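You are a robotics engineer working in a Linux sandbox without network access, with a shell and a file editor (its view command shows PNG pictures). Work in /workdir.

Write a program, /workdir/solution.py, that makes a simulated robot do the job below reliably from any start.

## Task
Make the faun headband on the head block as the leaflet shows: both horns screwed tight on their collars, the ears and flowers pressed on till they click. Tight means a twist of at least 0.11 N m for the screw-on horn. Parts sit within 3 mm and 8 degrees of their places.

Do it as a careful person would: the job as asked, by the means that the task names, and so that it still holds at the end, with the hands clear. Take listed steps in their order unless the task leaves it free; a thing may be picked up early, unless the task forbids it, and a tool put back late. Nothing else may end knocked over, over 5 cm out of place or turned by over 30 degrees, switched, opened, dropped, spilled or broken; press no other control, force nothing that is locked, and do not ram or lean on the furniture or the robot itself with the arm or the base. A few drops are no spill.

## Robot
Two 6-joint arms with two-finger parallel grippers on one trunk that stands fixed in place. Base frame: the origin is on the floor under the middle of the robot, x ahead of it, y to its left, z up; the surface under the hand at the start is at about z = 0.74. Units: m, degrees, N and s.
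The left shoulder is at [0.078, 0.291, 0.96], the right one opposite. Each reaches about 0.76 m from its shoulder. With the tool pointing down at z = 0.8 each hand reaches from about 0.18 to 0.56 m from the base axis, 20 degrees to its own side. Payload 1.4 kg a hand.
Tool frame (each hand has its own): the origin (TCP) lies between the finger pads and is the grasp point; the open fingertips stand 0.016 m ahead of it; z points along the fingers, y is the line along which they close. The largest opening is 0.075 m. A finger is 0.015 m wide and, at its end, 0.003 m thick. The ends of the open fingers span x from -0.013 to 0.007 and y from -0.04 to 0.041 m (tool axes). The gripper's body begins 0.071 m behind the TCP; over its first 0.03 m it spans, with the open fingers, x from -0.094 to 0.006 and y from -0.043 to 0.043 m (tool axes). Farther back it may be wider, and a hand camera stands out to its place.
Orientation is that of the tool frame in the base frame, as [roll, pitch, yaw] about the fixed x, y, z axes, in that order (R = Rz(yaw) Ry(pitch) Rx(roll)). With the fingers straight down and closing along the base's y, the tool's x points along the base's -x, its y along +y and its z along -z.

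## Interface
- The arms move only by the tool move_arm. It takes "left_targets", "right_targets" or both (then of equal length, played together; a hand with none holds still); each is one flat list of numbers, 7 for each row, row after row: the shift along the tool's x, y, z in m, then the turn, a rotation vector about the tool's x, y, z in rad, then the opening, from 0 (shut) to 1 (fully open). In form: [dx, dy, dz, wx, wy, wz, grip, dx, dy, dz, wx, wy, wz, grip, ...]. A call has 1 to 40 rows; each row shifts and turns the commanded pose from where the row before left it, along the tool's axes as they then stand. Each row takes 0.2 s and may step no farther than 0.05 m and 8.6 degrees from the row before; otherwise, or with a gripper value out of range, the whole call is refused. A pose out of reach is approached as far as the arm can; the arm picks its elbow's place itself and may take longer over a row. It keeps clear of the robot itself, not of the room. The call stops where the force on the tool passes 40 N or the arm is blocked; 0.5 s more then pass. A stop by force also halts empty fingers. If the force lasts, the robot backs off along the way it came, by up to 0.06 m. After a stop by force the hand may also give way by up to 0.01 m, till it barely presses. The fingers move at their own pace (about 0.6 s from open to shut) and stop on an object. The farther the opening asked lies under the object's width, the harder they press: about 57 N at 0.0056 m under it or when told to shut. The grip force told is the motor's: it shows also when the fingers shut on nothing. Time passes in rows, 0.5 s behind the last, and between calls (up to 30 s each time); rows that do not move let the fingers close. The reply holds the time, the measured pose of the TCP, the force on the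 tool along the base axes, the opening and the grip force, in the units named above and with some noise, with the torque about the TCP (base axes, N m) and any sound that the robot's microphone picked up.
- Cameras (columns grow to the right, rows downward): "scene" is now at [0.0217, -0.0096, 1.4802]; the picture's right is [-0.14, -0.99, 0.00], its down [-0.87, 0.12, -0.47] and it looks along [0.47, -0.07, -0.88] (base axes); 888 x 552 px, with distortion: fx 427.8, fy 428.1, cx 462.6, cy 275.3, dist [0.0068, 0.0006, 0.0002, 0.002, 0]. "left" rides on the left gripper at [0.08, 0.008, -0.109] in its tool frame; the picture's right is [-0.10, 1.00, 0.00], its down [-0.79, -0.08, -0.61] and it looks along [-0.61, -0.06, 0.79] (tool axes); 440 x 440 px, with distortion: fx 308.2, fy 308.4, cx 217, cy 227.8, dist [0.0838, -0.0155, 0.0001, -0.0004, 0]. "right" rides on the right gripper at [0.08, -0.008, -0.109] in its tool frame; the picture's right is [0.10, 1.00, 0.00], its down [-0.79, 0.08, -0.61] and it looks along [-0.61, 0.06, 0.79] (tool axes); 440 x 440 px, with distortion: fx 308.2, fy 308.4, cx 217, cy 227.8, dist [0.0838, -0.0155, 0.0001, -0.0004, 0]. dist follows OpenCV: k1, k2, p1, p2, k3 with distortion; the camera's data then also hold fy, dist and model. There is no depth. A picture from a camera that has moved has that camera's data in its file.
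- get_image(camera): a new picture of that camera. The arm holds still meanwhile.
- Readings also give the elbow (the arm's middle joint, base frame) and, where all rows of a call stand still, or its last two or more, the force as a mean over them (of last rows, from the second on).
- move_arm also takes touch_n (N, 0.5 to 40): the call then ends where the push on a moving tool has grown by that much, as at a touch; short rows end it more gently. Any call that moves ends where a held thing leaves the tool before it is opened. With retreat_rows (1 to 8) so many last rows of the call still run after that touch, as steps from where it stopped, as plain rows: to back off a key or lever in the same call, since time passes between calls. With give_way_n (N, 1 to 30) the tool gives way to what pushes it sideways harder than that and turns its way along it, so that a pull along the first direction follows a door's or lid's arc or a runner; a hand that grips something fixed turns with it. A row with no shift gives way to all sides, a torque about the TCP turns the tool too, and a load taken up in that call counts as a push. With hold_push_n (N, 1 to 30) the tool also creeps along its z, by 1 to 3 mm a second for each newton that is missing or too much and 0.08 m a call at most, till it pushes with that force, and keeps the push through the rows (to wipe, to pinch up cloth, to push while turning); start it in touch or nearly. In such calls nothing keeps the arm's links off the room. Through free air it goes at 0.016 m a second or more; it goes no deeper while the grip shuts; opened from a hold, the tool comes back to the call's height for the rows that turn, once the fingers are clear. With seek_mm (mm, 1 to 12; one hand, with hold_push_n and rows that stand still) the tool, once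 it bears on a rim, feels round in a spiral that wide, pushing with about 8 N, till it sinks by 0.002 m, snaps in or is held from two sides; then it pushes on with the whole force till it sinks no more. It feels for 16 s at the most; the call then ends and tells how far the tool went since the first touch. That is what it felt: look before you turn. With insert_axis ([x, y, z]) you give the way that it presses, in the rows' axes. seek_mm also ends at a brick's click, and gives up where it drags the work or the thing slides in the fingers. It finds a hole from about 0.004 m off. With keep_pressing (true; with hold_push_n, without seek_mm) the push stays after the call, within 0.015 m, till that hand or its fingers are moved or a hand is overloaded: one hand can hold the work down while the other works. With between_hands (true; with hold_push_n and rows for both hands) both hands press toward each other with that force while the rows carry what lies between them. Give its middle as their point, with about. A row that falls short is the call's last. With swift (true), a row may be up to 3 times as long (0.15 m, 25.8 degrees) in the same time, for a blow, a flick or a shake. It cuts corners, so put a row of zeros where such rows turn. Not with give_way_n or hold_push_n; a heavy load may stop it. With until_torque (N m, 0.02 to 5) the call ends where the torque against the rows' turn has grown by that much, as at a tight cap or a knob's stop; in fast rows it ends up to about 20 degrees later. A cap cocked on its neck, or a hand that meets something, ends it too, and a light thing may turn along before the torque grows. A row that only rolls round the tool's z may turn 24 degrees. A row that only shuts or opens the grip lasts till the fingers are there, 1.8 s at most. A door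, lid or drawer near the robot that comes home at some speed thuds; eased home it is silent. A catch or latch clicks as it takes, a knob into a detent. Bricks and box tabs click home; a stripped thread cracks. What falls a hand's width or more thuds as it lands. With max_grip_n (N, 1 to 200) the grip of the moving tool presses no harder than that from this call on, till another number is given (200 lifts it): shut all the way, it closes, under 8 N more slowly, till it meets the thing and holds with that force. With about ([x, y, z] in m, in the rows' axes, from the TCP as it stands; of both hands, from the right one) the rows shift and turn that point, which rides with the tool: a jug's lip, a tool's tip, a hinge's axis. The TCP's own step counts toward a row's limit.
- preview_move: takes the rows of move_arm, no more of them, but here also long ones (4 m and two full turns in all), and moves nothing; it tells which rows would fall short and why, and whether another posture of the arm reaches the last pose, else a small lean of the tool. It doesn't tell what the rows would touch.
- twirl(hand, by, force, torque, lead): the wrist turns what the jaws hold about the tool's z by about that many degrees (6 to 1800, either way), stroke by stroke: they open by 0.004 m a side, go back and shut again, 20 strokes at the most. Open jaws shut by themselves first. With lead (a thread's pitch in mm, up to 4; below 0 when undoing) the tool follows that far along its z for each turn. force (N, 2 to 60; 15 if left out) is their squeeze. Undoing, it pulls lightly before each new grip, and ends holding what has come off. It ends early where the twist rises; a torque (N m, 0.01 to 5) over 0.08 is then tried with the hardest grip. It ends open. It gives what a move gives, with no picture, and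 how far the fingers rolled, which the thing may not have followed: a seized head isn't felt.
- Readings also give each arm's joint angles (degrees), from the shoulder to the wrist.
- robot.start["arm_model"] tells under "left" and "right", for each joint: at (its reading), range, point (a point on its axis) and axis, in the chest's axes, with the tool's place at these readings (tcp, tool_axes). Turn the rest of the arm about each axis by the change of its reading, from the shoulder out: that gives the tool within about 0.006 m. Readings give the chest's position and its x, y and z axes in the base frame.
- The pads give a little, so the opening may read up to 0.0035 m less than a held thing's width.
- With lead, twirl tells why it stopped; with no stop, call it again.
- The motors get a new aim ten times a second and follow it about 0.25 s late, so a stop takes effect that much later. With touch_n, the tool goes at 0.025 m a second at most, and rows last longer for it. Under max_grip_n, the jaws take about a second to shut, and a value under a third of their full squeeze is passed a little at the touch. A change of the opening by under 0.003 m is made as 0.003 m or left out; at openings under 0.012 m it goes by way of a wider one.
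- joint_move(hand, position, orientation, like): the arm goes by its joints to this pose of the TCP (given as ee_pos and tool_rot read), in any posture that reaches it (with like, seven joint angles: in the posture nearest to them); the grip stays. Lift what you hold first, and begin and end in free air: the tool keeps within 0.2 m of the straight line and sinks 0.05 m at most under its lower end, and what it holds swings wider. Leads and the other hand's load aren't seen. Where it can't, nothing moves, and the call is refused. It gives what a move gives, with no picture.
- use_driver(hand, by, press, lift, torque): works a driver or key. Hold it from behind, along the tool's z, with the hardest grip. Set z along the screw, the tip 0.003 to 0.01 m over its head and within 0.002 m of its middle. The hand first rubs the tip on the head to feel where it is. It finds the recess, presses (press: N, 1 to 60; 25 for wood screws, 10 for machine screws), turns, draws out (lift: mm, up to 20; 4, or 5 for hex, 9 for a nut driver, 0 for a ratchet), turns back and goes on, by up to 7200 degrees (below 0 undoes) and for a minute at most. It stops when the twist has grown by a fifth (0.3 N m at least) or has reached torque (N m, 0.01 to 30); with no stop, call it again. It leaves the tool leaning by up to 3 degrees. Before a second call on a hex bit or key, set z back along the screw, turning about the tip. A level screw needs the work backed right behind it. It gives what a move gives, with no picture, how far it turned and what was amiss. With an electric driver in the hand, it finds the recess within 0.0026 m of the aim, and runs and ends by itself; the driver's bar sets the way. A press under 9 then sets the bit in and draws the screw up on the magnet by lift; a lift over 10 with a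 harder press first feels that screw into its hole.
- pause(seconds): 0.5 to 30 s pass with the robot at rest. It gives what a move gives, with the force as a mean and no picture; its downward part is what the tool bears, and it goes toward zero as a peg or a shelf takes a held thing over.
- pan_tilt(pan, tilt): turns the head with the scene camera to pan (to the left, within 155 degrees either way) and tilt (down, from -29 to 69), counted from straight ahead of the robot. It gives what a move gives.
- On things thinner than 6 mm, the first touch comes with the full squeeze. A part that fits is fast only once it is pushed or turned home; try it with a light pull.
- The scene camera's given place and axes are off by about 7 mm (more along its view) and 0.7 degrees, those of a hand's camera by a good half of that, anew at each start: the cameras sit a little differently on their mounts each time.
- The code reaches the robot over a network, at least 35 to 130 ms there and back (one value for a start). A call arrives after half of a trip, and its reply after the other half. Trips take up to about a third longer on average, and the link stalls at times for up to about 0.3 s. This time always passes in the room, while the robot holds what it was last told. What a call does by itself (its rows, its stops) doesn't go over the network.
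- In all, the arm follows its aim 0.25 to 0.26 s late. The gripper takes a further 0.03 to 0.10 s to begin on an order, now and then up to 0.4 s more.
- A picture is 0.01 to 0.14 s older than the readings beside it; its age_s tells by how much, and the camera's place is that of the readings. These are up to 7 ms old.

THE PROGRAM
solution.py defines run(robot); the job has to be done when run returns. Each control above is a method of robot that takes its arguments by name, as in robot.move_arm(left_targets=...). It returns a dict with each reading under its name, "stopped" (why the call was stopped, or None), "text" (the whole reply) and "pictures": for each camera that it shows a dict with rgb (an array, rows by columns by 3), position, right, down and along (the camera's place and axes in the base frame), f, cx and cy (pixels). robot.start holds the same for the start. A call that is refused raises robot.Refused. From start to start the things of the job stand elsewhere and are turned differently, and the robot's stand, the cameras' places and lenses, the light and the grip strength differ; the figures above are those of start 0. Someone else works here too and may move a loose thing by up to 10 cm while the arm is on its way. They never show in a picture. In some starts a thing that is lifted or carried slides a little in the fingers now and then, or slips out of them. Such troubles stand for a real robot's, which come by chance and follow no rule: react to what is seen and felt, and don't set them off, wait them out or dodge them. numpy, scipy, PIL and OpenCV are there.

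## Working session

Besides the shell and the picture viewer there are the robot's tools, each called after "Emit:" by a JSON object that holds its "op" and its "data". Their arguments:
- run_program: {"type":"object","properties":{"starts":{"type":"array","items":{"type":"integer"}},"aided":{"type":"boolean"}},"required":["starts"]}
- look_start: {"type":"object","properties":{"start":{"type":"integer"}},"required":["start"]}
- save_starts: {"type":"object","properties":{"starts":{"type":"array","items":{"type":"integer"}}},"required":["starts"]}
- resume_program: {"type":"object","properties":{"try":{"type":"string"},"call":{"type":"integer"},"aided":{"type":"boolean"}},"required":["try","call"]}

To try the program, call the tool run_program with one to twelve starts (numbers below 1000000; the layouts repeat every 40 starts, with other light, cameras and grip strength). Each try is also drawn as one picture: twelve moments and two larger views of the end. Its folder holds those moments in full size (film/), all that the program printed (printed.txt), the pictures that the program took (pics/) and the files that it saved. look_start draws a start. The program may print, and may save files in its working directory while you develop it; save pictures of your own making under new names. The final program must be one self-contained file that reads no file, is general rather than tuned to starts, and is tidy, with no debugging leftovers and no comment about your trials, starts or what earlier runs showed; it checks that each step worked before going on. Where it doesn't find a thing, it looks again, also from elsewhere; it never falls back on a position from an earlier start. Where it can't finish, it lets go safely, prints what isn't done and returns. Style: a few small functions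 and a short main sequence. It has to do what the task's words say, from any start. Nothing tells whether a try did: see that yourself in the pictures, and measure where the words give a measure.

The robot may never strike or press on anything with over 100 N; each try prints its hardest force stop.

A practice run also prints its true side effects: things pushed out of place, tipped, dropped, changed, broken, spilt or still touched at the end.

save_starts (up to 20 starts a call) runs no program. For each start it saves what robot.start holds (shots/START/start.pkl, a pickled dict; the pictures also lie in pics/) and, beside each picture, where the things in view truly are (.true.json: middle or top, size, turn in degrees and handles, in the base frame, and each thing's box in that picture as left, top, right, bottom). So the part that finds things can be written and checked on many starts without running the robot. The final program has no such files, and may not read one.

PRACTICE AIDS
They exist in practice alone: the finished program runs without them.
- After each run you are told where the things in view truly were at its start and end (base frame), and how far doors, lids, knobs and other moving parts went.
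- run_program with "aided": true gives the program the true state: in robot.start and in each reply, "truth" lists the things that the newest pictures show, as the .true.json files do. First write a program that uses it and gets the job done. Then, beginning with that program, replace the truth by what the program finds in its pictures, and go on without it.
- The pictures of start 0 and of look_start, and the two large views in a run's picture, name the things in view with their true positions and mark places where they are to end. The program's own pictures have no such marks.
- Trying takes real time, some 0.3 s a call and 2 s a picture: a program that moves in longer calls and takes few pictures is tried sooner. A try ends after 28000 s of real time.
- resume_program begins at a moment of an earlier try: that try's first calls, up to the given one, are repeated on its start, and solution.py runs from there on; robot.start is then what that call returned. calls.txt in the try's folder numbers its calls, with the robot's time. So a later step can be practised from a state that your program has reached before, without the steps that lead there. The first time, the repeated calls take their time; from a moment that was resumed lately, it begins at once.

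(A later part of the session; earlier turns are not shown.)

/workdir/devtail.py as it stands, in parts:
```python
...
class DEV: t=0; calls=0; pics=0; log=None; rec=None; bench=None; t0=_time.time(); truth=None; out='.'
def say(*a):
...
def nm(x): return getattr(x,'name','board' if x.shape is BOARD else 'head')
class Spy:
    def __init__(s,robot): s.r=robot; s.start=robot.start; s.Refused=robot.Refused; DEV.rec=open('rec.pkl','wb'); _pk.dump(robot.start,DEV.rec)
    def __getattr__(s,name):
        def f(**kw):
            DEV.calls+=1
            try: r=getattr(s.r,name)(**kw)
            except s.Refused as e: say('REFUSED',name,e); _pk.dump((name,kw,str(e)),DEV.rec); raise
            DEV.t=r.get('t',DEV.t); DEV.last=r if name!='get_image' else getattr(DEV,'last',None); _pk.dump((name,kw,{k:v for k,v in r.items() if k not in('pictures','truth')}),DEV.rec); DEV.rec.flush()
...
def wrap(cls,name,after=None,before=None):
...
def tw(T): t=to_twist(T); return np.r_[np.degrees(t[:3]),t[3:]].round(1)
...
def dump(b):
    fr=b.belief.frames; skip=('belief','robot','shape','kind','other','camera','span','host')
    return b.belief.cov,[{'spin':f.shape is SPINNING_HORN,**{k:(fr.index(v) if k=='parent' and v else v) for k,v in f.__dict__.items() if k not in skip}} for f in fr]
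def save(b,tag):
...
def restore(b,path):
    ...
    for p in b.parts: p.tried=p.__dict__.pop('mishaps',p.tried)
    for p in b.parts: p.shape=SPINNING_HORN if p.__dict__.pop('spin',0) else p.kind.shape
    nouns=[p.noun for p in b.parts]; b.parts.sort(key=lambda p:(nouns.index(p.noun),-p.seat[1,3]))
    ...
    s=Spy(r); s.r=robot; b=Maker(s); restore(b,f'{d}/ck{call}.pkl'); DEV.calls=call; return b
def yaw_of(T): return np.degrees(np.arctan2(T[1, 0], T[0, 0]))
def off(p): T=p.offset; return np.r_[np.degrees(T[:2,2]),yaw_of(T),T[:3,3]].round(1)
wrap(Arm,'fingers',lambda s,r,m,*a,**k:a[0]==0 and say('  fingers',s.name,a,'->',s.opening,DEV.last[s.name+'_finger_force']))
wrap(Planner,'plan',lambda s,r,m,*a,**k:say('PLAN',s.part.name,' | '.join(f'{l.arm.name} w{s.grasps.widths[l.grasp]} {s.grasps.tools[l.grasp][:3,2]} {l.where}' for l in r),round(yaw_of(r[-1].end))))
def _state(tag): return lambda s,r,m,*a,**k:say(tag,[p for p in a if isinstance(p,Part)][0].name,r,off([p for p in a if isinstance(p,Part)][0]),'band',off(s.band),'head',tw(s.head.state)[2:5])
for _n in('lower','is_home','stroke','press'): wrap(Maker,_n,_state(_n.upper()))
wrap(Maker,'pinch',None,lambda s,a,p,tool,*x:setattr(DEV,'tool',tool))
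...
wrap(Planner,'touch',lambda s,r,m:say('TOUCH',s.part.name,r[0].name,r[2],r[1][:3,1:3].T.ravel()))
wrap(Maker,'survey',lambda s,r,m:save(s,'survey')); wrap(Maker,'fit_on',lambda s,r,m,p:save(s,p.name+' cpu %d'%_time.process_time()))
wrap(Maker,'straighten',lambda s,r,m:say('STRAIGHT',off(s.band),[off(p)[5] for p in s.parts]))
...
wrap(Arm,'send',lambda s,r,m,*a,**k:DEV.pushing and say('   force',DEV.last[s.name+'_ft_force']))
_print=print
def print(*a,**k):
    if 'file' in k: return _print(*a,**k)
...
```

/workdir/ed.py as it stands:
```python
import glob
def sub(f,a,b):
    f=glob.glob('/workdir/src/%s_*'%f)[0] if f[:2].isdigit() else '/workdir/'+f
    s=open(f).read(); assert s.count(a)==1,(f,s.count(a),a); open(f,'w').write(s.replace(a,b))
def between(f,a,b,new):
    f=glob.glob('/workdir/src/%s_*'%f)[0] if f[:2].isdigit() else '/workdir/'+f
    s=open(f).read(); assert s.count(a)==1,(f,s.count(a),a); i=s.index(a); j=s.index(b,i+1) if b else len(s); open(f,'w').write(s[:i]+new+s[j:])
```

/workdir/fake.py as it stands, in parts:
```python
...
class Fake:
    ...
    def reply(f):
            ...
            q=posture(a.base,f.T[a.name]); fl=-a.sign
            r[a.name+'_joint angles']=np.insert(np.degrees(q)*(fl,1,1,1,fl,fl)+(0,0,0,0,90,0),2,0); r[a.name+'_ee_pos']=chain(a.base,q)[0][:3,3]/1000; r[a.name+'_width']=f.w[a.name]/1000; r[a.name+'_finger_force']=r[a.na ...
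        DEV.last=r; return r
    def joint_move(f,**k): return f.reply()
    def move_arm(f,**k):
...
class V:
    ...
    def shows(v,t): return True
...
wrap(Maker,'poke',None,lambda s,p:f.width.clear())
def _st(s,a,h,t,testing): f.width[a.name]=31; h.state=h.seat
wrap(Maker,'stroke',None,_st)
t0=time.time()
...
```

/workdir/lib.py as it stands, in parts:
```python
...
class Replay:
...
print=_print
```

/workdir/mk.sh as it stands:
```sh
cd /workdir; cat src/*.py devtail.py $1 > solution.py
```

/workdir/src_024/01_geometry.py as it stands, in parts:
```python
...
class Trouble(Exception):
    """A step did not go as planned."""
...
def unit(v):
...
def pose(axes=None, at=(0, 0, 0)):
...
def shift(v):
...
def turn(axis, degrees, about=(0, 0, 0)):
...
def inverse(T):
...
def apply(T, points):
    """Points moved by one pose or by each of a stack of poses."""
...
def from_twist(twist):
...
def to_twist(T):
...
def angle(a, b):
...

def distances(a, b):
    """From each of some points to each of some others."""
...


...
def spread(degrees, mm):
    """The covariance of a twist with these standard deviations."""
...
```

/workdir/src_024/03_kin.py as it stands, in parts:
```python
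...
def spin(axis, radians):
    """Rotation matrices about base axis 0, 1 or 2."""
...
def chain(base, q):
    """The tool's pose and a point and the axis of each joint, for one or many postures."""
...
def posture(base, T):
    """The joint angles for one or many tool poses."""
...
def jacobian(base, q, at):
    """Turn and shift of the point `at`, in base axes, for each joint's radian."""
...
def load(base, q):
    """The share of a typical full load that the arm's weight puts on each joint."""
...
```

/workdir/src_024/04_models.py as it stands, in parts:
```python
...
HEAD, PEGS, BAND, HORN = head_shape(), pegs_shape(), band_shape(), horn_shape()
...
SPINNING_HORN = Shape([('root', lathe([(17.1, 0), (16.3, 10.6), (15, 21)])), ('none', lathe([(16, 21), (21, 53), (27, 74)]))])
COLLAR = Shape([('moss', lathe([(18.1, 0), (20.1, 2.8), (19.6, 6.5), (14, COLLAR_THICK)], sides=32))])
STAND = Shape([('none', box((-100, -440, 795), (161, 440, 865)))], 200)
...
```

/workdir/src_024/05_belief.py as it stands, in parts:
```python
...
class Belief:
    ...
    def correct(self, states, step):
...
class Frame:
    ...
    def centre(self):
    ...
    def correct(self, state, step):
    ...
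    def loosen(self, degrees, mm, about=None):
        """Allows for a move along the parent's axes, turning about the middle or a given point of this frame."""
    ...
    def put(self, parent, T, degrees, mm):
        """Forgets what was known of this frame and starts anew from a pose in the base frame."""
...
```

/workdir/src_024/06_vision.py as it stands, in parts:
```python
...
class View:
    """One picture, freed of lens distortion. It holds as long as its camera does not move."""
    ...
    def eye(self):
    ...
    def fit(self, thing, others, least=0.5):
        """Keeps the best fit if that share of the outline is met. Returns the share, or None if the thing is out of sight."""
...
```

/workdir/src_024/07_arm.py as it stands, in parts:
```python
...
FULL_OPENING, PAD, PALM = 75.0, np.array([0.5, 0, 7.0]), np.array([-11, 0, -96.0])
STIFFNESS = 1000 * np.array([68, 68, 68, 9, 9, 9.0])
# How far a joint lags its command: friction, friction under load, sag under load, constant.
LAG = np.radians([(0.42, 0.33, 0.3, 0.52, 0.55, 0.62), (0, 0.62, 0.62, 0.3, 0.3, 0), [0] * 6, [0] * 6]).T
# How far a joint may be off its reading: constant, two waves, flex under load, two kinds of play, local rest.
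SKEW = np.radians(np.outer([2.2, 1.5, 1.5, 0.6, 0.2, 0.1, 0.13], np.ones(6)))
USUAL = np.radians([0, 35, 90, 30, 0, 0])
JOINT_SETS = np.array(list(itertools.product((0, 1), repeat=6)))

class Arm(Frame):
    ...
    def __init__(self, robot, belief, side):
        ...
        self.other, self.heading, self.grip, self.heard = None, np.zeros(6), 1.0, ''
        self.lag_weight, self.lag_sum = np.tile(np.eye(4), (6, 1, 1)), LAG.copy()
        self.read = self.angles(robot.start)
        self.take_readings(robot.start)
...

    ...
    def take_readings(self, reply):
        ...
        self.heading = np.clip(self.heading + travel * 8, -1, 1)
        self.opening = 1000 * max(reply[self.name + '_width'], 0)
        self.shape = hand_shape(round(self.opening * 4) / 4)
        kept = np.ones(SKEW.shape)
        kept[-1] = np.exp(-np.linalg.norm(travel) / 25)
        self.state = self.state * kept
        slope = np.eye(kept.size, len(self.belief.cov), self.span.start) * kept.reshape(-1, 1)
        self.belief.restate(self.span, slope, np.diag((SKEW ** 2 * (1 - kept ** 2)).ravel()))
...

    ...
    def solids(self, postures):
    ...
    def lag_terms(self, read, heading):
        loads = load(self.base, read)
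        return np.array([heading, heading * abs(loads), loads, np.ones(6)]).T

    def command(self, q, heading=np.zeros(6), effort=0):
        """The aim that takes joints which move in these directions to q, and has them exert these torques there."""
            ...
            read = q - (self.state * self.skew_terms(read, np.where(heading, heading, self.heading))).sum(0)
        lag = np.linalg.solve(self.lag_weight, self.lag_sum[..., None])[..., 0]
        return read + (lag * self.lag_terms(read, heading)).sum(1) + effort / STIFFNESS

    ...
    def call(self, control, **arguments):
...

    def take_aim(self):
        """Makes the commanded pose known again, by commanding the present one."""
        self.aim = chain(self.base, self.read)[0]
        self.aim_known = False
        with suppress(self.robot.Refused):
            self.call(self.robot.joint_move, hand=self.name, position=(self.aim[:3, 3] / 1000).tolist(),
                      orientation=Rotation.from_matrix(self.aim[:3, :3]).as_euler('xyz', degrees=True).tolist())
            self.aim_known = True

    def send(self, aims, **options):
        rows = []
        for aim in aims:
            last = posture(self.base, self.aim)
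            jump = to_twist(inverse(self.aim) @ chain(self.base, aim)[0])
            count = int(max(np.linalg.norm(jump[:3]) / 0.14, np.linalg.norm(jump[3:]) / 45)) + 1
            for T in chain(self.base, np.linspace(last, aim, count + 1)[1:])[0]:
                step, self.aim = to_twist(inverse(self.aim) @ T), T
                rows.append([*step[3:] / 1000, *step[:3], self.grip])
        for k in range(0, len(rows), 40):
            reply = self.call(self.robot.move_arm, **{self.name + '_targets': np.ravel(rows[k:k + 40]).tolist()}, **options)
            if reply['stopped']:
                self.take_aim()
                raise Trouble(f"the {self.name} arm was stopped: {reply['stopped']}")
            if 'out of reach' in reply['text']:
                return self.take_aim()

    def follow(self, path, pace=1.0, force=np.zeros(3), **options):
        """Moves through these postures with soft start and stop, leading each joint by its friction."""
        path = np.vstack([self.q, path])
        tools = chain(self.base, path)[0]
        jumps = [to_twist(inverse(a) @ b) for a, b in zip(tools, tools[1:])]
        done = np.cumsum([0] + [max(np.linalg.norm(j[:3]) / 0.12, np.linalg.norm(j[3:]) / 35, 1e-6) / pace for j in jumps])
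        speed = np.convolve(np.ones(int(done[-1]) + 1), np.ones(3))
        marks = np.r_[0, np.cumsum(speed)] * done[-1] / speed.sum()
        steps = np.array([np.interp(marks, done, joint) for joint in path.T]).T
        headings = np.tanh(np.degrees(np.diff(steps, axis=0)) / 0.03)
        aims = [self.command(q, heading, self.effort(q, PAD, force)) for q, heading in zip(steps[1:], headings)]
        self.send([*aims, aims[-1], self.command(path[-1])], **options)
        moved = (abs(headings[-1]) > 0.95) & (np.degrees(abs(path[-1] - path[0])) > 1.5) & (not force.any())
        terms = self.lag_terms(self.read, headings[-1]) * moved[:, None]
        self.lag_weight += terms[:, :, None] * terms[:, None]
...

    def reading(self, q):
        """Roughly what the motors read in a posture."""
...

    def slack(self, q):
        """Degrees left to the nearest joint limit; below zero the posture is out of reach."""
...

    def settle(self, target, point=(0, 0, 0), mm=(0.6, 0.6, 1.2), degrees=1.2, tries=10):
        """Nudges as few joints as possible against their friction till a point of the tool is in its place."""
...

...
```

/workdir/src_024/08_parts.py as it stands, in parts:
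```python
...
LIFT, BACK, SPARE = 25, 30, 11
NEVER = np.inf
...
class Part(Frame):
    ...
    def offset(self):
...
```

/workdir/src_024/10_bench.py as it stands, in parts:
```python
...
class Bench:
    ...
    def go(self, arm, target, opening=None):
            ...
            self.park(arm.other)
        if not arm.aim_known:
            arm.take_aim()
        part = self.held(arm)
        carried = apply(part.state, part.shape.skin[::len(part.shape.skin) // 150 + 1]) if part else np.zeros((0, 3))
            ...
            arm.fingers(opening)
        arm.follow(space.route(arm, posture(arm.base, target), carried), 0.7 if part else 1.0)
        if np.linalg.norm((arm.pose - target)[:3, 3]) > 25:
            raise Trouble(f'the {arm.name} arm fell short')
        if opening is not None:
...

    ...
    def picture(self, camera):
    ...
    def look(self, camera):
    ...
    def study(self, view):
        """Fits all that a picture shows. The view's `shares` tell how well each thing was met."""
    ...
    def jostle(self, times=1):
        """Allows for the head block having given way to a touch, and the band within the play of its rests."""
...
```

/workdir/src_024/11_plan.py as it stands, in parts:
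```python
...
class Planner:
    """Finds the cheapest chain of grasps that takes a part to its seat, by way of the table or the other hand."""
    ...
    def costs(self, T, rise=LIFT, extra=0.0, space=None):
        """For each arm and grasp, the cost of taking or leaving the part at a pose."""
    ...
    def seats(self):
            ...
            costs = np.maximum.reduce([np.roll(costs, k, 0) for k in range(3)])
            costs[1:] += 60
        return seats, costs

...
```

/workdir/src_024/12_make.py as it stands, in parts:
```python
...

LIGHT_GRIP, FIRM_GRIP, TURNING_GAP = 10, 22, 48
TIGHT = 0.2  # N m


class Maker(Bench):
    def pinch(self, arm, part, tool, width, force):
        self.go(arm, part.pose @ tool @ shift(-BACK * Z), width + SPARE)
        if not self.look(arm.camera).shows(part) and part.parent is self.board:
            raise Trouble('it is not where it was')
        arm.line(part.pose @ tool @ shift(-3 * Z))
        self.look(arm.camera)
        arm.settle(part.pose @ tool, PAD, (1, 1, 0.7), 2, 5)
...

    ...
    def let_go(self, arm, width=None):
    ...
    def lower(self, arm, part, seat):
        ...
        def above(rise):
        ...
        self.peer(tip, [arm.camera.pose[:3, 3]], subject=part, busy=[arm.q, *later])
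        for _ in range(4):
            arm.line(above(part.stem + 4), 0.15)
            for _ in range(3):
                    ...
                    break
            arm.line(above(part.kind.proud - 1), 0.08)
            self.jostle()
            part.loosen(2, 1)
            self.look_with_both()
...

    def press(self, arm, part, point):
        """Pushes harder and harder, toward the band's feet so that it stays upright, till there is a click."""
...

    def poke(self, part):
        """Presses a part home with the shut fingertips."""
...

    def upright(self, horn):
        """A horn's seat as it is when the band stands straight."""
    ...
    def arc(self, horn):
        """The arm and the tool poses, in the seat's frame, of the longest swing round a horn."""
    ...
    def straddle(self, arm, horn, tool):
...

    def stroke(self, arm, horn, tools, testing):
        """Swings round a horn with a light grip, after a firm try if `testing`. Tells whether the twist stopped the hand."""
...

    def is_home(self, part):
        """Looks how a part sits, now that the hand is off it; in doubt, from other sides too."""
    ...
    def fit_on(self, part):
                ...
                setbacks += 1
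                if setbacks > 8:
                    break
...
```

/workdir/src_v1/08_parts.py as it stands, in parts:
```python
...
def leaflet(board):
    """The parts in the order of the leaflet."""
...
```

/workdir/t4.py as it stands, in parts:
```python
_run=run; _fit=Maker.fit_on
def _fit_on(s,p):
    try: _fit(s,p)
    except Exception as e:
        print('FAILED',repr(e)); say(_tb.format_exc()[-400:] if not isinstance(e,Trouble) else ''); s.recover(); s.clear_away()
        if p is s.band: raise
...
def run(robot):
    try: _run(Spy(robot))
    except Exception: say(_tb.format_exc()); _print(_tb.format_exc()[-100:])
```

```bash
cd /workdir && cat > e25.py <<'E'
from ed import *
between('07','# How far a joint lags','# How far a joint may be off','''# How far a joint lags its command: friction, friction under load, sag under load, local friction, local rest.
LAG = np.radians([(0.48, 0.31, 0.36, 0.62, 0.75, 0.8), (0, 0.72, 0.55, 0.4, 0.3, 0), [-0.12] * 6, [0] * 6, [0] * 6]).T
LAG_DOUBT = np.diag(np.radians([0.13, 0.15, 0.12, 0.1, 0.14]) ** 2)
''')
sub('07','''        self.lag_weight, self.lag_sum = np.tile(np.eye(4), (6, 1, 1)), LAG.copy()
''','''        self.lag, self.lag_doubt = LAG, LAG_DOUBT
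''')
sub('07','''        self.opening = 1000 * max(reply[self.name + '_width'], 0)
''','''        self.opening, self.torque = 1000 * max(reply[self.name + '_width'], 0), reply[self.name + '_wrist_torque']
''')
sub('07','''        self.state = self.state * kept
''','''        self.state, fading = self.state * kept, np.r_[1, 1, 1, kept[-1, :2]]
        self.lag, self.lag_doubt = self.lag * fading, LAG_DOUBT + (self.lag_doubt - LAG_DOUBT) * np.outer(fading, fading)
''')
sub('07','''        return np.array([heading, heading * abs(loads), loads, np.ones(6)]).T
''','''        return np.array([heading, heading * abs(loads), loads, heading, np.ones(6)]).T

    def learn_lag(self, aim, heading, degrees):
        """Takes in how far the joints that were led on have stayed behind their aim, as known within so many degrees."""
        terms = self.lag_terms(self.read, heading) * (abs(heading[:, None]) > 0.95)
        miss, doubt = aim - self.read - (self.lag * terms).sum(1), self.lag_doubt + LAG_DOUBT * (0, 0, 0, 0.1, 0.1)
        shared = (doubt * terms[:, None]).sum(2)
        gain = shared / ((shared * terms).sum(1) + np.radians(degrees) ** 2 + (miss / 5) ** 2)[:, None]
        self.lag, self.lag_doubt = self.lag + gain * miss[:, None], doubt - gain[..., None] * shared[:, None]
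''')
sub('07','''        lag = np.linalg.solve(self.lag_weight, self.lag_sum[..., None])[..., 0]
        return read + (lag * self''','''        return read + (self.lag * self''')
between('07','    def take_aim(self):','    def reading(self','''    def take_aim(self):
        """Commands the present pose, since steps from a command that is not quite known go astray."""
        here = chain(self.base, self.read)[0]
        with suppress(self.robot.Refused):
            self.call(self.robot.joint_move, hand=self.name, position=(here[:3, 3] / 1000).tolist(),
                      orientation=Rotation.from_matrix(here[:3, :3]).as_euler('xyz', degrees=True).tolist())
            self.aim, self.aim_known = here, True

    def play(self, rows, **options):
        """Plays rows, and tells what cut them short, if anything."""
        reply = self.call(self.robot.move_arm, **{self.name + '_targets': np.ravel(rows).tolist()}, **options)
        hitch = reply['stopped'] or OUT_OF_REACH * (OUT_OF_REACH in reply['text'])
        for arm in (self, self.other) if hitch else ():
            arm.aim, arm.aim_known = chain(arm.base, arm.read)[0], False
            arm.take_aim()
        return hitch

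    def send(self, aims):
        rows = []
        for aim in aims:
            last = posture(self.base, self.aim)
            jump = to_twist(inverse(self.aim) @ chain(self.base, aim)[0])
            count = int(max(np.linalg.norm(jump[:3]) / 0.14, np.linalg.norm(jump[3:]) / 45)) + 1
            for T in chain(self.base, np.linspace(last, aim, count + 1)[1:])[0]:
                step, self.aim = to_twist(inverse(self.aim) @ T), T
                rows.append([*step[3:] / 1000, *step[:3], self.grip])
        for k in range(0, len(rows), 40):
            hitch = self.play(rows[k:k + 40])
            if hitch == OUT_OF_REACH:
                return
            if hitch:
                raise Trouble(f'the {self.name} arm was {hitch}')

    def leading(self, steps, point, forces):
        """The aims that lead each joint by its friction through these postures, and the directions at the end."""
        headings = np.tanh(np.degrees(np.diff(steps, axis=0)) / 0.03)
        return [self.command(q, way, self.effort(q, point, force)) for q, way, force in zip(steps[1:], headings, forces)], headings[-1]

    def follow(self, path, pace=1.0, force=np.zeros(3)):
        """Moves through these postures with soft start and stop."""
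        path = np.vstack([self.q, path])
        tools = chain(self.base, path)[0]
        jumps = [to_twist(inverse(a) @ b) for a, b in zip(tools, tools[1:])]
        done = np.cumsum([0] + [max(np.linalg.norm(j[:3]) / 0.12, np.linalg.norm(j[3:]) / 35, 1e-6) / pace for j in jumps])
        speed = np.convolve(np.ones(int(done[-1]) + 1), np.ones(3))
        marks = np.r_[0, np.cumsum(speed)] * done[-1] / speed.sum()
        steps = np.array([np.interp(marks, done, joint) for joint in path.T]).T
        aims, heading = self.leading(steps, PAD, itertools.repeat(force))
        self.send([*aims, aims[-1], self.command(path[-1])])
        if not force.any():
            self.learn_lag(aims[-1], heading, 0.13)

    def line(self, target, pace=0.3):
        """Moves the tool straight to a pose."""
        if not self.aim_known:
            self.take_aim()
        way = to_twist(inverse(self.pose) @ target)
        path = posture(self.base, np.array([self.pose @ from_twist(way * share) for share in np.linspace(0.2, 1, 5)]))
        if self.slack(path).min() < -8:
            raise Trouble(f'the {self.name} arm cannot reach that far')
        self.follow(path, pace)

''')
between('07','    def settle(self',None,'''    def settle(self, target, point, mm=(0.6, 0.6, 1.2), degrees=1.8, tries=6):
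        """Nudges as few joints as possible against their friction till a point of the tool is in its place."""
        scale = 1 / np.sqrt(np.diag(spread(degrees, mm)))
        for _ in range(tries):
            at = apply(self.pose, point)
            miss = scale * np.r_[to_twist(target @ inverse(self.pose))[:3], apply(target, point) - at]
            if abs(miss).max() < 1:
                return True
            J = scale[:, None] * jacobian(self.base, self.q, at) * JOINT_SETS[:, None]
            moves = np.linalg.solve(J.mT @ J + 300 * np.eye(6), J.mT @ miss[:, None])
            left = (((J @ moves)[..., 0] - miss) ** 2).sum(1) + (J ** 2).sum((1, 2)) * np.radians(0.1) ** 2
            move, before = moves[1:][left[1:].argmin(), :, 0], self.read
            heading = np.sign(move)
            push = self.command(self.q + move, heading)
            self.send([push] * 3 + [self.command(self.q + move)])
            stuck = (self.read - before) * heading < np.minimum(0.3 * abs(move), 0.001)
            self.learn_lag(push + np.radians(0.2) * heading * stuck, heading, 0.07)
        return False

    def push(self, point, force, rows=8, travel=np.zeros(3), stir=0):
        """Builds up a force at a point of the tool through the joints' springs, and lets go again.

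        Meanwhile the tool may travel a little and stir round in circles, so that a hole finds its pin.
        """
        shares = np.r_[np.linspace(0, 1, rows), 1][:, None]
        shifts = shares * travel + stir * spin(2, np.arange(rows + 1))[..., 0] * (4 * shares * (1 - shares)) ** 0.5
        steps = posture(self.base, np.array([shift(by) @ self.pose for by in shifts]))
        self.send(self.leading(steps, point, force * shares[1:] ** 2.5)[0])
        effort = self.effort(self.q, point, force)
        q = np.linspace(steps[-1], self.q - 0.12 * effort / STIFFNESS, 4)
        self.send([self.command(q[k], effort=effort * (3 - k) / 3) for k in (1, 2, 3)])

    def fingers(self, opening, force=40):
        before, self.grip = self.grip, float(np.clip(opening / FULL_OPENING, 0, 1))
        if self.grip != before:
            self.play([0.0] * 6 + [self.grip], max_grip_n=force)
''')
sub('07','''JOINT_SETS =''','''OUT_OF_REACH = 'out of reach'
JOINT_SETS =''')
sub('10','''        if not arm.aim_known:
            arm.take_aim()
''','')
sub('10','''0.7 if part else 1.0)
''','''0.7 if part else 1.0)
        arm.aim_known = False
''')
E
python e25.py; grep -h "TEXT" runs/02[34]*/log.txt | grep -v "heard" | cut -c16-150 | sed 's/[0-9]\+/N/g' | sort | uniq -c | sort -rn | head -8; grep -h REFUSED runs/023_start5/log.txt | cut -c1-200; ls q*.py; cat q6.py | head -30
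```

```text
     22  TEXT move_arm None ['left hand out of reach, approached as far as the arm can: row N (row N: the arm would meet the other arm; short b
     10  TEXT move_arm None ['right hand out of reach, approached as far as the arm can: row N (row N: the arm would meet the other arm; short 
      6  TEXT move_arm None ['the left forearm leant on something, up to N N']
      5  TEXT move_arm stopped in row N (right hand): the torque grew by the amount asked; the commanded pose is now the measured one ['stoppe
      4  TEXT move_arm None ['the right forearm leant on something, up to N N']
      3 TEXT move_arm None ['left hand out of reach, approached as far as the arm can: row N (row N: the arm would meet the other arm; short by
      3  TEXT move_arm stopped in row N (right hand): the held thing left the tool; the commanded pose is now the measured one ['stopped in row
      1  TEXT move_arm stopped in row N (right hand): the torque grew by the amount asked; the commanded pose is now the measured one ['stopped
[1431.8 c572] REFUSED joint_move it found no way there; nothing moved
q1.py
q2.py
q3.py
q4.py
q5.py
q6.py
q7.py
q8.py
from q5 import *
def bearing(b,v,h):
    h.shape=HORN
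    def fit_from(yaw,least=NEVER):
        h.put(b.band,b.band.pose@h.seat@shift(3*Z)@turn(Z,yaw),(0.3,0.3,10),(0.3,0.3,2.5))
        return v.fit(h,b.solids(h),least) or 0
    ys=range(-180,180,30); sc=[fit_from(y) for y in ys]; y0=ys[np.argmax(sc)]
    sh=fit_from(y0,0.5)
    return y0,sh,yaw_of(h.offset),100*max(s for s,y in zip(sc,ys) if abs((y-y0+180)%360-180)>60)
for run in ('024_start2','024_start7'):
    b=Maker(Replay(run)); last=None
    for n,name in strokes(run):
        v=restore(b,f'{rundir(run)}/lk{n}.pkl'); h=named(b,name); b.study(v)
        if name!=last: print('\n',run,name,n); last=name
        t=[t for t in DEV.truth if 'horn' in t['name'] and np.linalg.norm(1000*np.array(t['centre'])-h.centre)<40][0]
        ty=(t['yaw']+90-yaw_of(b.band.pose)+180)%360-180; y0,sh,y,z=bearing(b,v,h)
        print(f'{ty:.0f}:{(y-ty+180)%360-180:.0f},{sh*100:.0f},{z:.0f}',end=' ')
```

```bash
cd /workdir && sed -i 's/if k not in(.stem.,)/if k not in("stem","lag_weight","lag_sum")/' devtail.py && time python q6.py
```

```text
 024_start2 left horn 92
173:5,89,68 49:7,80,54 -69:-9,84,69 177:5,94,71 52:5,82,59 -69:-9,86,69 177:4,91,59 52:6,81,57 -69:-8,84,67 177:5,89,62 52:6,82,58 -68:-9,82,58 179:3,89,58 53:5,84,53 -68:-8,80,65 177:1,89,63 55:4,81,58 -3:3,87,46 -3:3,86,49 -3:3,86,46 -3:3,84,45 -3:3,88,47 -3:3,86,51 -3:3,87,46 -3:2,86,45 -3:3,86,48 
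 024_start2 right horn 139
136:-11,77,54 5:30,74,51 -128:3,84,62 98:-1,75,56 -36:-0,82,57 -164:6,80,60 66:1,77,56 -56:1,82,56 178:1,80,47 46:6,75,50 -86:2,82,63 148:-1,82,44 18:9,78,46 -108:0,73,63 118:3,83,48 1:1,77,54 -3:-0,73,54 -3:4,70,60 -3:6,68,52 -4:14,71,50 -5:3,74,52 
 024_start7 left horn 90
176:2,86,62 57:5,88,76 -65:-2,88,71 -178:3,93,70 59:4,81,58 -62:-9,86,67 -178:2,93,69 61:3,78,59 -64:-7,89,73 -175:2,94,62 61:3,81,56 -63:-7,86,69 -177:-1,87,62 60:3,84,51 -61:3,87,51 -173:1,94,60 62:2,86,58 -1:-0,91,55 -4:5,93,56 -1:2,88,61 -1:2,89,58 -1:2,85,49 -1:2,86,51 -2:2,87,49 -2:3,90,57 -2:2,91,62 -1:2,85,51 
 024_start7 right horn 149
149:-2,81,48 19:-15,78,65 -110:0,71,63 123:1,79,46 -6:-3,86,60 -136:6,75,69 96:-4,70,45 -32:-1,87,63 -162:-15,77,42 69:0,70,53 -58:1,85,70 172:-5,77,40 42:9,74,44 -89:1,85,67 144:-1,84,47 14:-4,73,56 -1:-5,82,54 -1:-5,84,55 -1:-5,84,56 -1:-5,82,55 -2:-6,79,66 -1:-3,88,57 -2:-7,76,66 -1:-4,85,58 -2:-5,83,61 -2:-4,78,61 
real	5m1.452s
user	8m10.792s
sys	0m7.608s
```

```bash
cd /workdir && cat q4.py; python q4.py 024_start7 2>&1 | tail -42 | cut -c1-150
```

```text
from lib import *
run,lo,hi=sys.argv[1],int(sys.argv[2]),int(sys.argv[3])
R=records(run); out=[]
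for k,(n,kw,r) in enumerate(R[1:hi+1],1):
    if k<lo or n!='move_arm': continue
    side='left' if 'left_targets' in kw else 'right'; rows=len(kw[side+'_targets'])//7
    if rows>3 and ('until_torque' in kw or 'max_grip_n' in kw):
        out.append(f"{'T' if 'until_torque' in kw else ''}{k}{'!' if r['stopped'] else ''}:{r[side+'_wrist_torque'][2]}/{r[side+'_finger_force']:.0f}/{r[side+'_width']*1000:.0f}")
print(side,' '.join(out))
Traceback (most recent call last):
  File "/workdir/q4.py", line 2, in <module>
    run,lo,hi=sys.argv[1],int(sys.argv[2]),int(sys.argv[3])
                              ~~~~~~~~^^^
IndexError: list index out of range
```

```bash
cd /workdir && python q4.py 024_start7 200 444; python q4.py 024_start7 444 740;  python q4.py 024_start2 200 400; python q4.py 024_start2 400 610; grep STROKE runs/024_start7/log.txt | sed 's/.*\(c[0-9]*\)\].*head/\1/' | tr -s ' ' | tr '\n' ' '
```

```text
left 235:-0.02/11/32 241:-0.02/12/32 248:0.07/11/32 254:0.06/13/32 260:0.0/13/32 266:0.04/14/32 272:0.02/13/32 280:0.03/13/32 288:0.04/12/31 294:0.04/9/32 302:0.0/12/32 309:0.07/12/31 317:0.04/11/30 325:0.03/14/30 333:0.06/10/30 341:-0.02/10/30 T349:0.04/18/30 350:0.09/12/30 T358:-0.08/18/30 359:0.12/8/30 T367:0.09/18/31 368!:0.05/45/0 T377:0.12/18/31 378:0.14/6/30 T386:0.11/18/31 387:0.21/12/32 T394:0.1/18/31 395:0.16/7/30 T403:0.08/18/31 404:0.09/8/30 T412:0.07/18/31 413:0.16/9/30 T421:0.21/21/31 422:0.05/9/31 T430:0.09/18/31 431:0.23/9/30 T437:0.15/20/31 438:0.07/8/31
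left 531:0.01/12/32 537:0.02/12/32 543:0.07/13/32 549:0.0/10/32 556:-0.02/11/32 564:-0.05/12/32 571:0.01/12/32 579:0.02/11/32 587:-0.02/15/32 595:0.07/13/32 603:-0.02/13/32 611:-0.03/10/32 619:-0.04/12/32 627:-0.04/12/32 635:0.02/10/32 643:0.03/13/32 651:0.01/6/30 T659:0.23/19/31 660:0.05/7/29 T668:0.25/19/31 669:0.07/7/29 T677:0.24/19/32 678:0.02/7/30 T686!:0.15/18/31 T693:0.36/19/31 694:0.04/9/28 T702!:0.03/19/31 T711:0.36/19/31 712:0.05/6/29 T720!:0.15/20/30 T729!:0.22/21/31
left 228:0.04/14/32 235:0.05/10/32 241:0.09/13/32 249:0.07/11/32 255:0.04/11/32 261:0.06/12/32 267:0.09/11/32 275:0.03/13/32 281:0.08/9/32 289:0.05/13/32 297:0.04/12/32 305:0.02/13/32 311:0.08/11/32 319:0.02/14/32 326:0.09/13/32 T331:-0.03/21/32 332:0.04/11/32 T337:0.01/20/30 338:0.04/10/30 T344:-0.01/20/31 345:0.23/10/31 T351:0.22/20/31 352:0.23/11/30 T358:0.36/23/31 359:0.3/12/30 T366:0.59/22/31 367:0.09/11/30 T372:0.19/20/31 373:0.14/11/32 T381:0.22/23/31 382:0.16/8/31 T390:0.15/20/31 391:0.19/11/32 T399:0.12/18/31 400:0.17/9/31
left 400:0.17/9/31 T408:0.17/18/31 409:0.23/9/31 468:0.09/11/32 474:-0.02/13/32 479:0.04/11/32 484:0.0/10/32 491:-0.02/10/32 499:0.02/9/32 506:0.04/13/32 512:-0.02/9/32 518:-0.03/14/32 524:0.1/12/32 529:-0.01/11/32 535:0.01/13/32 541:-0.02/11/32 549:-0.09/12/32 554:-0.01/7/31 T562:-0.07/20/31 563:0.01/12/32 T568:0.13/19/31 569:0.0/9/29 T576:0.11/19/31 577:-0.04/10/29 T585:0.06/19/31 586:0.0/7/29 T591!:0.27/20/30 T597!:0.26/23/31
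c238 [ 0.2 -0.5 -0. ] c244 [ 0.2 -0.6 -0. ] c251 [ 0.3 -0.5 0. ] c257 [ 0.3 -0.6 0. ] c263 [ 0.2 -0.6 0.1] c269 [ 0.2 -0.4 0.1] c275 [ 0.3 -0.5 0.3] c283 [ 0.3 -0.5 0.5] c291 [ 0.3 -0.5 0.3] c297 [ 0.4 -0.4 0.3] c305 [ 0.3 -0.4 0.4] c312 [ 0.1 -0.4 0.4] c320 [ 0.2 -0.5 0.4] c328 [ 0.3 -0.7 0.4] c336 [ 0.3 -0.7 0.4] c344 [ 0.3 -0.5 0.3] c353 [ 0.4 -0.3 0.2] c362 [ 0.4 -0.3 0.2] c372 [-1.7 -0.1 0.7] c381 [-3.9 0.7 1.7] c390 [-4.4 1.5 2.5] c398 [-4.6 1.8 2.9] c407 [-4.8 1.9 3.3] c416 [-5. 2.1 3.5] c425 [-4.9 2.2 3.5] c434 [-5. 2.2 3.7] c441 [-5.1 2.3 3.8] c534 [-5.1 2.9 4.4] c540 [-5. 3. 4.4] c546 [-5.1 3.1 4.5] c552 [-5.1 3.1 4.5] c559 [-5. 3.2 4.7] c567 [-4.9 3.3 4.6] c574 [-4.9 3.3 4.7] c582 [-5. 3.3 4.7] c590 [-5.1 3.3 4.6] c598 [-5. 3.3 4.6] c606 [-4.9 3.3 4.7] c614 [-4.9 3.2 4.8] c622 [-5. 3.1 4.9] c630 [-4.9 3.2 5. ] c638 [-4.9 3.1 5.1] c646 [-5. 3. 5.2] c654 [-5. 3.1 5.4] c663 [-5.1 3. 5.4] c672 [-5.1 2.9 5.5] c681 [-5. 2.9 5.4] c690 [-5.1 2.9 5.5] c697 [-5.1 2.8 5.4] c706 [-5.1 2.7 5.4] c715 [-5.2 2.7 5.5] c724 [-5.1 2.7 5.4] c733 [-5.1 2.6 5.5] 
```

```bash
cd /workdir && cat > e26.py <<'E'
from ed import *
sub('12','''LIGHT_GRIP, FIRM_GRIP, TURNING_GAP = 10, 22, 48
TIGHT = 0.2  # N m
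''','''LIGHT_GRIP, FIRM_GRIP, TURNING_GAP = 10, 48, 48
TWISTS = 0, 0.28, 0.22, 0.17  # N m, by how often a horn has stayed behind the fingers
''')
sub('12','''        if not self.look(arm.camera).shows(part) and part.parent is self.board:
            raise Trouble('it is not where it was')
''','''        if not self.look(arm.camera).shows(part) and part.parent is self.board:
            raise Trouble('it is not where it was')
        arm.settle(part.pose @ tool @ shift(-BACK * Z), PAD, 4, 4, 2)
''')
sub('12','''            arm.line(above(part.kind.proud - 1), 0.08)
            self.jostle()
''','''            if part.kind.top or attempt and part is not self.band:
                arm.push(part.state[:3, 3], 3 * self.footward(part, part.stem * Z), 20, -6.5 * Z, 2)
            if not part.kind.top:
                arm.line(above(part.kind.proud - 1), 0.08)
            self.jostle()
''')
sub('12','''        for _ in range(4):
            arm.line(above(part.stem + 4)''','''        for attempt in range(4):
            arm.line(above(part.stem + 4)''')
between('12','    def press(self','    def poke','''    def footward(self, part, point):
        """The way from a point over a seat to the band's feet. Pushed along it, the band stays upright."""
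        at = apply(self.band.offset @ part.seat, point)
        return self.head.pose[:3, :3] @ unit(at.clip((-8, -70, 0), (8, 70, 0)) - at)

    def press(self, arm, part, point):
        """Pushes harder and harder till there is a click."""
        for force in (14, 22, 30, 34):
            if not arm.clicked:
                arm.push(apply(inverse(arm.pose) @ part.pose, point), force * self.footward(part, point))

''')
between('12','    def stroke(self','    def is_home','''    def withstands(self, arm, horn, twist):
        """Turns a firmly held horn on, degree by degree. Tells whether it stood up to that twist."""
        start, (axis, at) = arm.pose, horn.pose[:3, 2:].T
        for degrees in range(1, 16):
            arm.follow([posture(arm.base, turn(axis, -degrees, at) @ start)], 0.3, -Z)
            if arm.torque[2] >= twist:
                return True
        return False

    def stroke(self, arm, horn, tools, twist):
        """Swings a horn on with a light grip, or tries it with a twist. Tells whether it has proved tight."""
        arm.settle(self.band.pose @ horn.seat @ tools[0], PAD, 1.2, 2, 3)
        arm.fingers(0, FIRM_GRIP if twist else LIGHT_GRIP)
        if abs(arm.opening - 30) > 6:
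            self.let_go(arm, TURNING_GAP - SPARE)
            self.is_home(horn)
            raise Trouble('the fingers missed it')
        path, start = posture(arm.base, self.upright(horn) @ tools), arm.pose
        if not twist:
            arm.follow(path[1:], 0.8, -3 * Z)
        elif self.withstands(arm, horn, twist):
            arm.send([arm.command(arm.q)])
            return True
        degrees = yaw_of(arm.pose @ inverse(start) @ turn(Z, 150)) - 150
        horn.state = horn.state @ turn(Z, degrees) @ shift(degrees / 360 * Z)
        horn.loosen((0.3, 0.3, 4), (0.2, 0.2, 0.3), np.zeros(3))
        self.jostle()
        arm.fingers(TURNING_GAP)
        arm.follow(path[np.linalg.norm(path - arm.q, axis=1).argmin()::-1])
        return False

    def stayed_behind(self, arm, horn):
        """Looks whether a horn has stopped the way it is to stand, instead of following the fingers."""
        view, shares = View(self.picture(arm.camera), arm.camera), []
        for state in (horn.seat, horn.state) if horn.offset[2, 3] < 3.5 and abs(yaw_of(horn.offset)) > 25 else ():
            horn.state = state
            shares.append(view.fit(horn, self.solids(horn), NEVER) or 0)
        self.study(view)
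        return bool(shares) and shares[0] > shares[1] - 0.03

    def screw(self, horn):
        """Turns a horn down its thread, a millimetre a turn. The last swings end just past where it may get tight."""
        (arm, tools), stays, tight = self.arc(horn), 0, False
        self.straddle(arm, horn, tools[0])
        for _ in range(600 // len(tools) + 8):
            enough = int((yaw_of(horn.offset) + 25) % 360 + 30) // 5 if horn.offset[2, 3] < 2.5 else None
            tight = self.stroke(arm, horn, tools[:enough], TWISTS[stays])
            stays = stays + 1 if not tight and self.stayed_behind(arm, horn) else 0
            if tight or stays == len(TWISTS):
                horn.put(self.band, self.band.pose @ horn.seat, (0.5, 0.5, 8), (0.3, 0.3, 1))
                break
        self.let_go(arm, TURNING_GAP - SPARE)
        horn.done = self.is_home(horn) and tight
        if not horn.done:
            raise Trouble('it does not get tight')

''')
sub('12','if setbacks > 8:','if setbacks > 7:')
sub('11','''            costs[1:] += 60
''','''            costs[1:] = NEVER
''')
between('04','SPINNING_HORN','COLLAR = ','')
sub('01','def distances(','''def yaw_of(T):
    return np.degrees(np.arctan2(T[1, 0], T[0, 0]))


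def distances(''')
sub('devtail.py',"{'spin':f.shape is SPINNING_HORN,**{","{**{")
sub('devtail.py',"p.shape=SPINNING_HORN if p.__dict__.pop('spin',0) else p.kind.shape","p.shape=p.kind.shape")
sub('devtail.py',"def yaw_of(T): return np.degrees(np.arctan2(T[1, 0], T[0, 0]))\n","")
sub('devtail.py',"'stroke','press')","'stayed_behind','press')")
sub('devtail.py',"_print=print\n",'''def _w0(s,*a): DEV.tq=[]; return a[0].pose
def _w1(s,r,m,a,h,t): say('TWIST',t,r,DEV.tq,tw(inverse(m)@a.pose),a.opening); DEV.tq=None
DEV.tq=None; wrap(Maker,'withstands',_w1,_w0); wrap(Arm,'follow',lambda s,r,m,*a,**k:DEV.tq is not None and DEV.tq.append(s.torque[2]))
wrap(View,'fit',lambda s,r,m,t,o,least=0:least==NEVER and t.shape is HORN and say('   horn as',round(yaw_of(t.offset)),r))
_print=print
''')
sub('devtail.py',"            DEV.calls+=1\n","            DEV.calls+=1\n            if _time.time()-DEV.t0>DEV.cap*60: say('TIMECAP'); raise Cap()\n")
sub('devtail.py',"class Spy:","class Cap(BaseException): pass\nDEV.cap=125\nclass Spy:")
sub('t4.py',"    except Exception: say(","    except Cap: _print('TIMECAP')\n    except Exception: say(")
sub('devtail.py',"p.name+' cpu %d'%_time.process_time()","p.name+' cpu %d min %d'%(_time.process_time(),(_time.time()-DEV.t0)/60)")
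sub('fake.py',"r[a.name+'_finger_force']=","r[a.name+'_wrist_torque']=[0,0,.3]; r[a.name+'_finger_force']=")
sub('fake.py',"def _st(s,a,h,t,testing): f.width[a.name]=31; h.state=h.seat","def _st(s,a,h,t,testing): f.width[a.name]=31\nMaker.stayed_behind=lambda s,a,h:True")
sub('fake.py',"LAG*=0;","LAG*=0; LAG_DOUBT*=0;")
sub('fake.py',"def joint_move(f,**k): return","def joint_move(f,**k): f.t+=.8; return")
E
python e26.py; grep -n "part.shape = \|part.shape, part.down" src/*.py; export OMP_NUM_THREADS=1 OPENBLAS_NUM_THREADS=1; (timeout 500 python fake.py 8 0 4 & timeout 500 python fake.py 12 3 7; wait) 2>&1 | tail -30 | cut -c1-200
```

```text
src/10_bench.py:182:                part.found, part.shape, part.down = score, kind.shape, -T[2, :3]
hea77 hor211 left collar: no hand reaches it
left collar: no hand reaches it
left collar: no hand reaches it
left collar: no hand reaches it
left collar: no hand reaches it
left collar: no hand reaches it
left collar: no hand reaches it
left collar: no hand reaches it
8 FAILED the left collar could not be fitted
col164 col73 hor180 hor227 ear184 ear212 pin83 | 12 t 871 looks 123 cpu 211
hor229 | 8 t 771 looks 106 cpu 219
```

```bash
cd /workdir && cat > w5.py <<'E'
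from lib import *
L=pickle.load(open('layouts.pkl','rb')); b=Maker(Replay('022'))
for a in b.arms: a.read=np.radians([55*a.sign,0,90,75,0,0]); a.correct(0*a.state,np.zeros(42))
for s in map(int,sys.argv[1:]):
    d=L[s]; b.board.state=d['board']; b.leaflet.state=d['leaflet']; out=[]
    for p,(fo,T,seat) in zip(b.parts,d['parts']): p.seat=seat; p.down=-T[2,:3]; p.found,p.parent,p.state=fo,b.board,T
    for p in b.parts:
        if p.found:
            c=Planner(b,p).costs(p.pose).min()
            if c>9:
                c2=Planner(b,p,p.kind.askew).costs(p.pose,10).min() if c==NEVER else 0
                out.append(f'{p.name} {c:.0f}/{c2:.0f} at {p.centre.round()} tilt {angle(p.pose[:3,2],Z):.0f}')
        else: out.append(p.name+' ?')
        p.found,p.parent,p.state=1,p.host,p.seat
    print(s,d['board'][:2,3].round(),*out,sep=' | ',flush=True)
E
export OMP_NUM_THREADS=1 OPENBLAS_NUM_THREADS=1; (python w5.py $(seq 0 19) > v/a.txt & python w5.py $(seq 20 39) > v/b.txt; wait); cat v/a.txt v/b.txt; ls shots/8/pics
```

```text
0 | [476. -30.]
1 | [392. -24.]
2 | [485.  84.] | left daisy ?
3 | [481. 135.] | left horn inf/5 at [617. -32. 761.] tilt 80 | right ear inf/6 at [444.  -4. 756.] tilt 101 | left pink rose inf/4 at [602. 144. 760.] tilt 1
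4 | [489.  67.]
5 | [335. 122.] | left ear inf/10 at [222. 289. 754.] tilt 91
6 | [377. -34.]
7 | [489. 129.]
8 | [335. -74.] | left collar inf/inf at [ 181. -109.  751.] tilt 17
9 | [423. 123.]
10 | [418. -33.]
11 | [430. -19.]
12 | [420.  22.] | left horn inf/11 at [553.  88. 759.] tilt 79
13 | [471.  38.]
14 | [393. -27.]
15 | [384. -69.]
16 | [435.  71.] | right ear inf/3 at [ 318. -361.  745.] tilt 107 | left daisy ?
17 | [369.  79.]
18 | [522.  28.] | left horn inf/6 at [ 571. -180.  758.] tilt 95 | left pink rose inf/8 at [736. 272. 746.] tilt 60
19 | [470.  28.] | left ear inf/5 at [614. 350. 749.] tilt 112 | red rose inf/4 at [468. 139. 761.] tilt 1
20 | [492.  69.]
21 | [475.  35.] | sunflower inf/6 at [623.  -3. 750.] tilt 4
22 | [522. -32.] | right collar ?
23 | [376.  71.] | left horn inf/7 at [204.  19. 753.] tilt 93
000_left.json
000_left.png
000_left.true.json
000_right.json
000_right.png
000_right.true.json
000_scene.json
000_scene.png
000_scene.true.jsonTraceback (most recent call last):
  File "/workdir/w5.py", line 5, in <module>
    d=L[s]; b.board.state=d['board']; b.leaflet.state=d['leaflet']; out=[]
      ~^^^
KeyError: 24
```

```bash
cd /workdir && ls shots | tr '\n' ' '; ls *.py | tr '\n' ' '; grep -l "layouts.pkl','wb'" *.py; python - <<'E'
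import json,glob,numpy as np
for s in range(40):
    seen={}
    for f in glob.glob(f'shots/{s}/pics/*.true.json'):
        d=json.load(open(f)); d=d if isinstance(d,list) else d.get('things',d)
        for t in d:
            c=t.get('centre') or t.get('middle') or t.get('top'); seen[(t['name'],tuple(c))]=c
    o=[(k[0],np.round(c,3).tolist()) for k,c in seen.items() if any(w in k[0] for w in ('collar','horn','ear','rose','daisy','sunfl','vine')) and (c[0]<.225 or c[0]>.68)]
    if o: print(s,o)
E
```

```text
0 1 10 11 12 13 14 15 16 17 18 19 2 20 21 22 23 24 25 26 27 28 29 3 30 31 32 33 34 35 36 37 38 39 4 5 6 7 8 9 a1.py a2.py a3.py a4.py a5.py a6.py a7.py a8.py ba0.py c1.py c2.py c3.py c4.py c5.py col.py col2.py col3.py cov.py cov2.py cov3.py d1.py dev.py devtail.py e.py e1.py e2.py e25.py e26.py e3.py e4.py e5.py e6.py ed.py ex1.py ex2.py ex3.py ex3b.py ex4.py exlib.py f1.py f2.py fake.py g1.py g2.py g3.py h1.py h2.py ins.py k1.py k2.py k3.py k4.py k5.py kin.py lay.py lib.py lm.py models.py mont.py off1.py om.py p1.py p2.py p3.py p4.py plot.py q1.py q2.py q3.py q4.py q5.py q6.py q7.py q8.py rp.py s1.py s2.py s3.py s4.py s5.py solution.py syn.py t1.py t2.py t3.py t4.py t5.py t6.py t7.py truth.py vw.py w0.py w1.py w2.py w3.py w4.py w5.py who.py zoom.py lay.py
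5 [('moss collar', [0.214, 0.002, 0.754]), ('left faun ear', [0.207, 0.295, 0.753]), ('red rose', [0.201, -0.317, 0.752]), ('pink rose', [0.182, 0.459, 0.752]), ('yellow sunflower', [0.199, 0.568, 0.752])]
8 [('moss collar', [0.181, -0.108, 0.75]), ('white daisy', [0.182, 0.246, 0.752]), ('pink rose', [0.187, 0.363, 0.752])]
18 [('pink rose', [0.743, 0.268, 0.751])]
23 [('screw-on horn', [0.21, 0.021, 0.752])]
31 [('yellow sunflower', [0.683, 0.208, 0.753])]
```

View /workdir/shots/8/pics/000_scene.png

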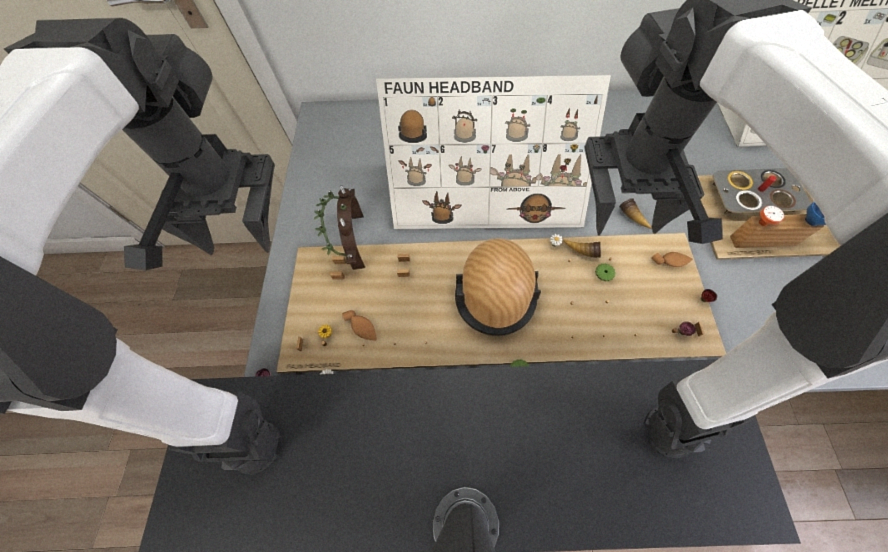

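```bash
cd /workdir && sh mk.sh t4.py && python -c "
import ast;ast.parse(open('solution.py').read())" && python -m pyflakes solution.py 2>&1 | head; head -26 src/01_geometry.py; cp -r src src_025; df -h . | tail -1; du -sh runs
```

```text
python3.13: No module named pyflakes
"""Makes the faun headband on the head block. Lengths are in millimetres, forces in newtons.

Outlines of solid models are fitted to the pictures. One Kalman filter holds the poses of all things together
with the errors of arms and cameras, so each picture also calibrates the robot.
"""
import copy
import itertools
from collections import namedtuple
from contextlib import suppress
from functools import cached_property, lru_cache

import cv2
import numpy as np
from scipy.linalg import block_diag
from scipy.ndimage import gaussian_filter1d
from scipy.spatial import ConvexHull, cKDTree
from scipy.spatial.transform import Rotation

X, Y, Z = np.eye(3)


class Trouble(Exception):
    """A step did not go as planned."""


# ---------------------------------------------------------------- poses
/dev/vda        252G  6.8G   75G   9% /
5.0G	runs
```

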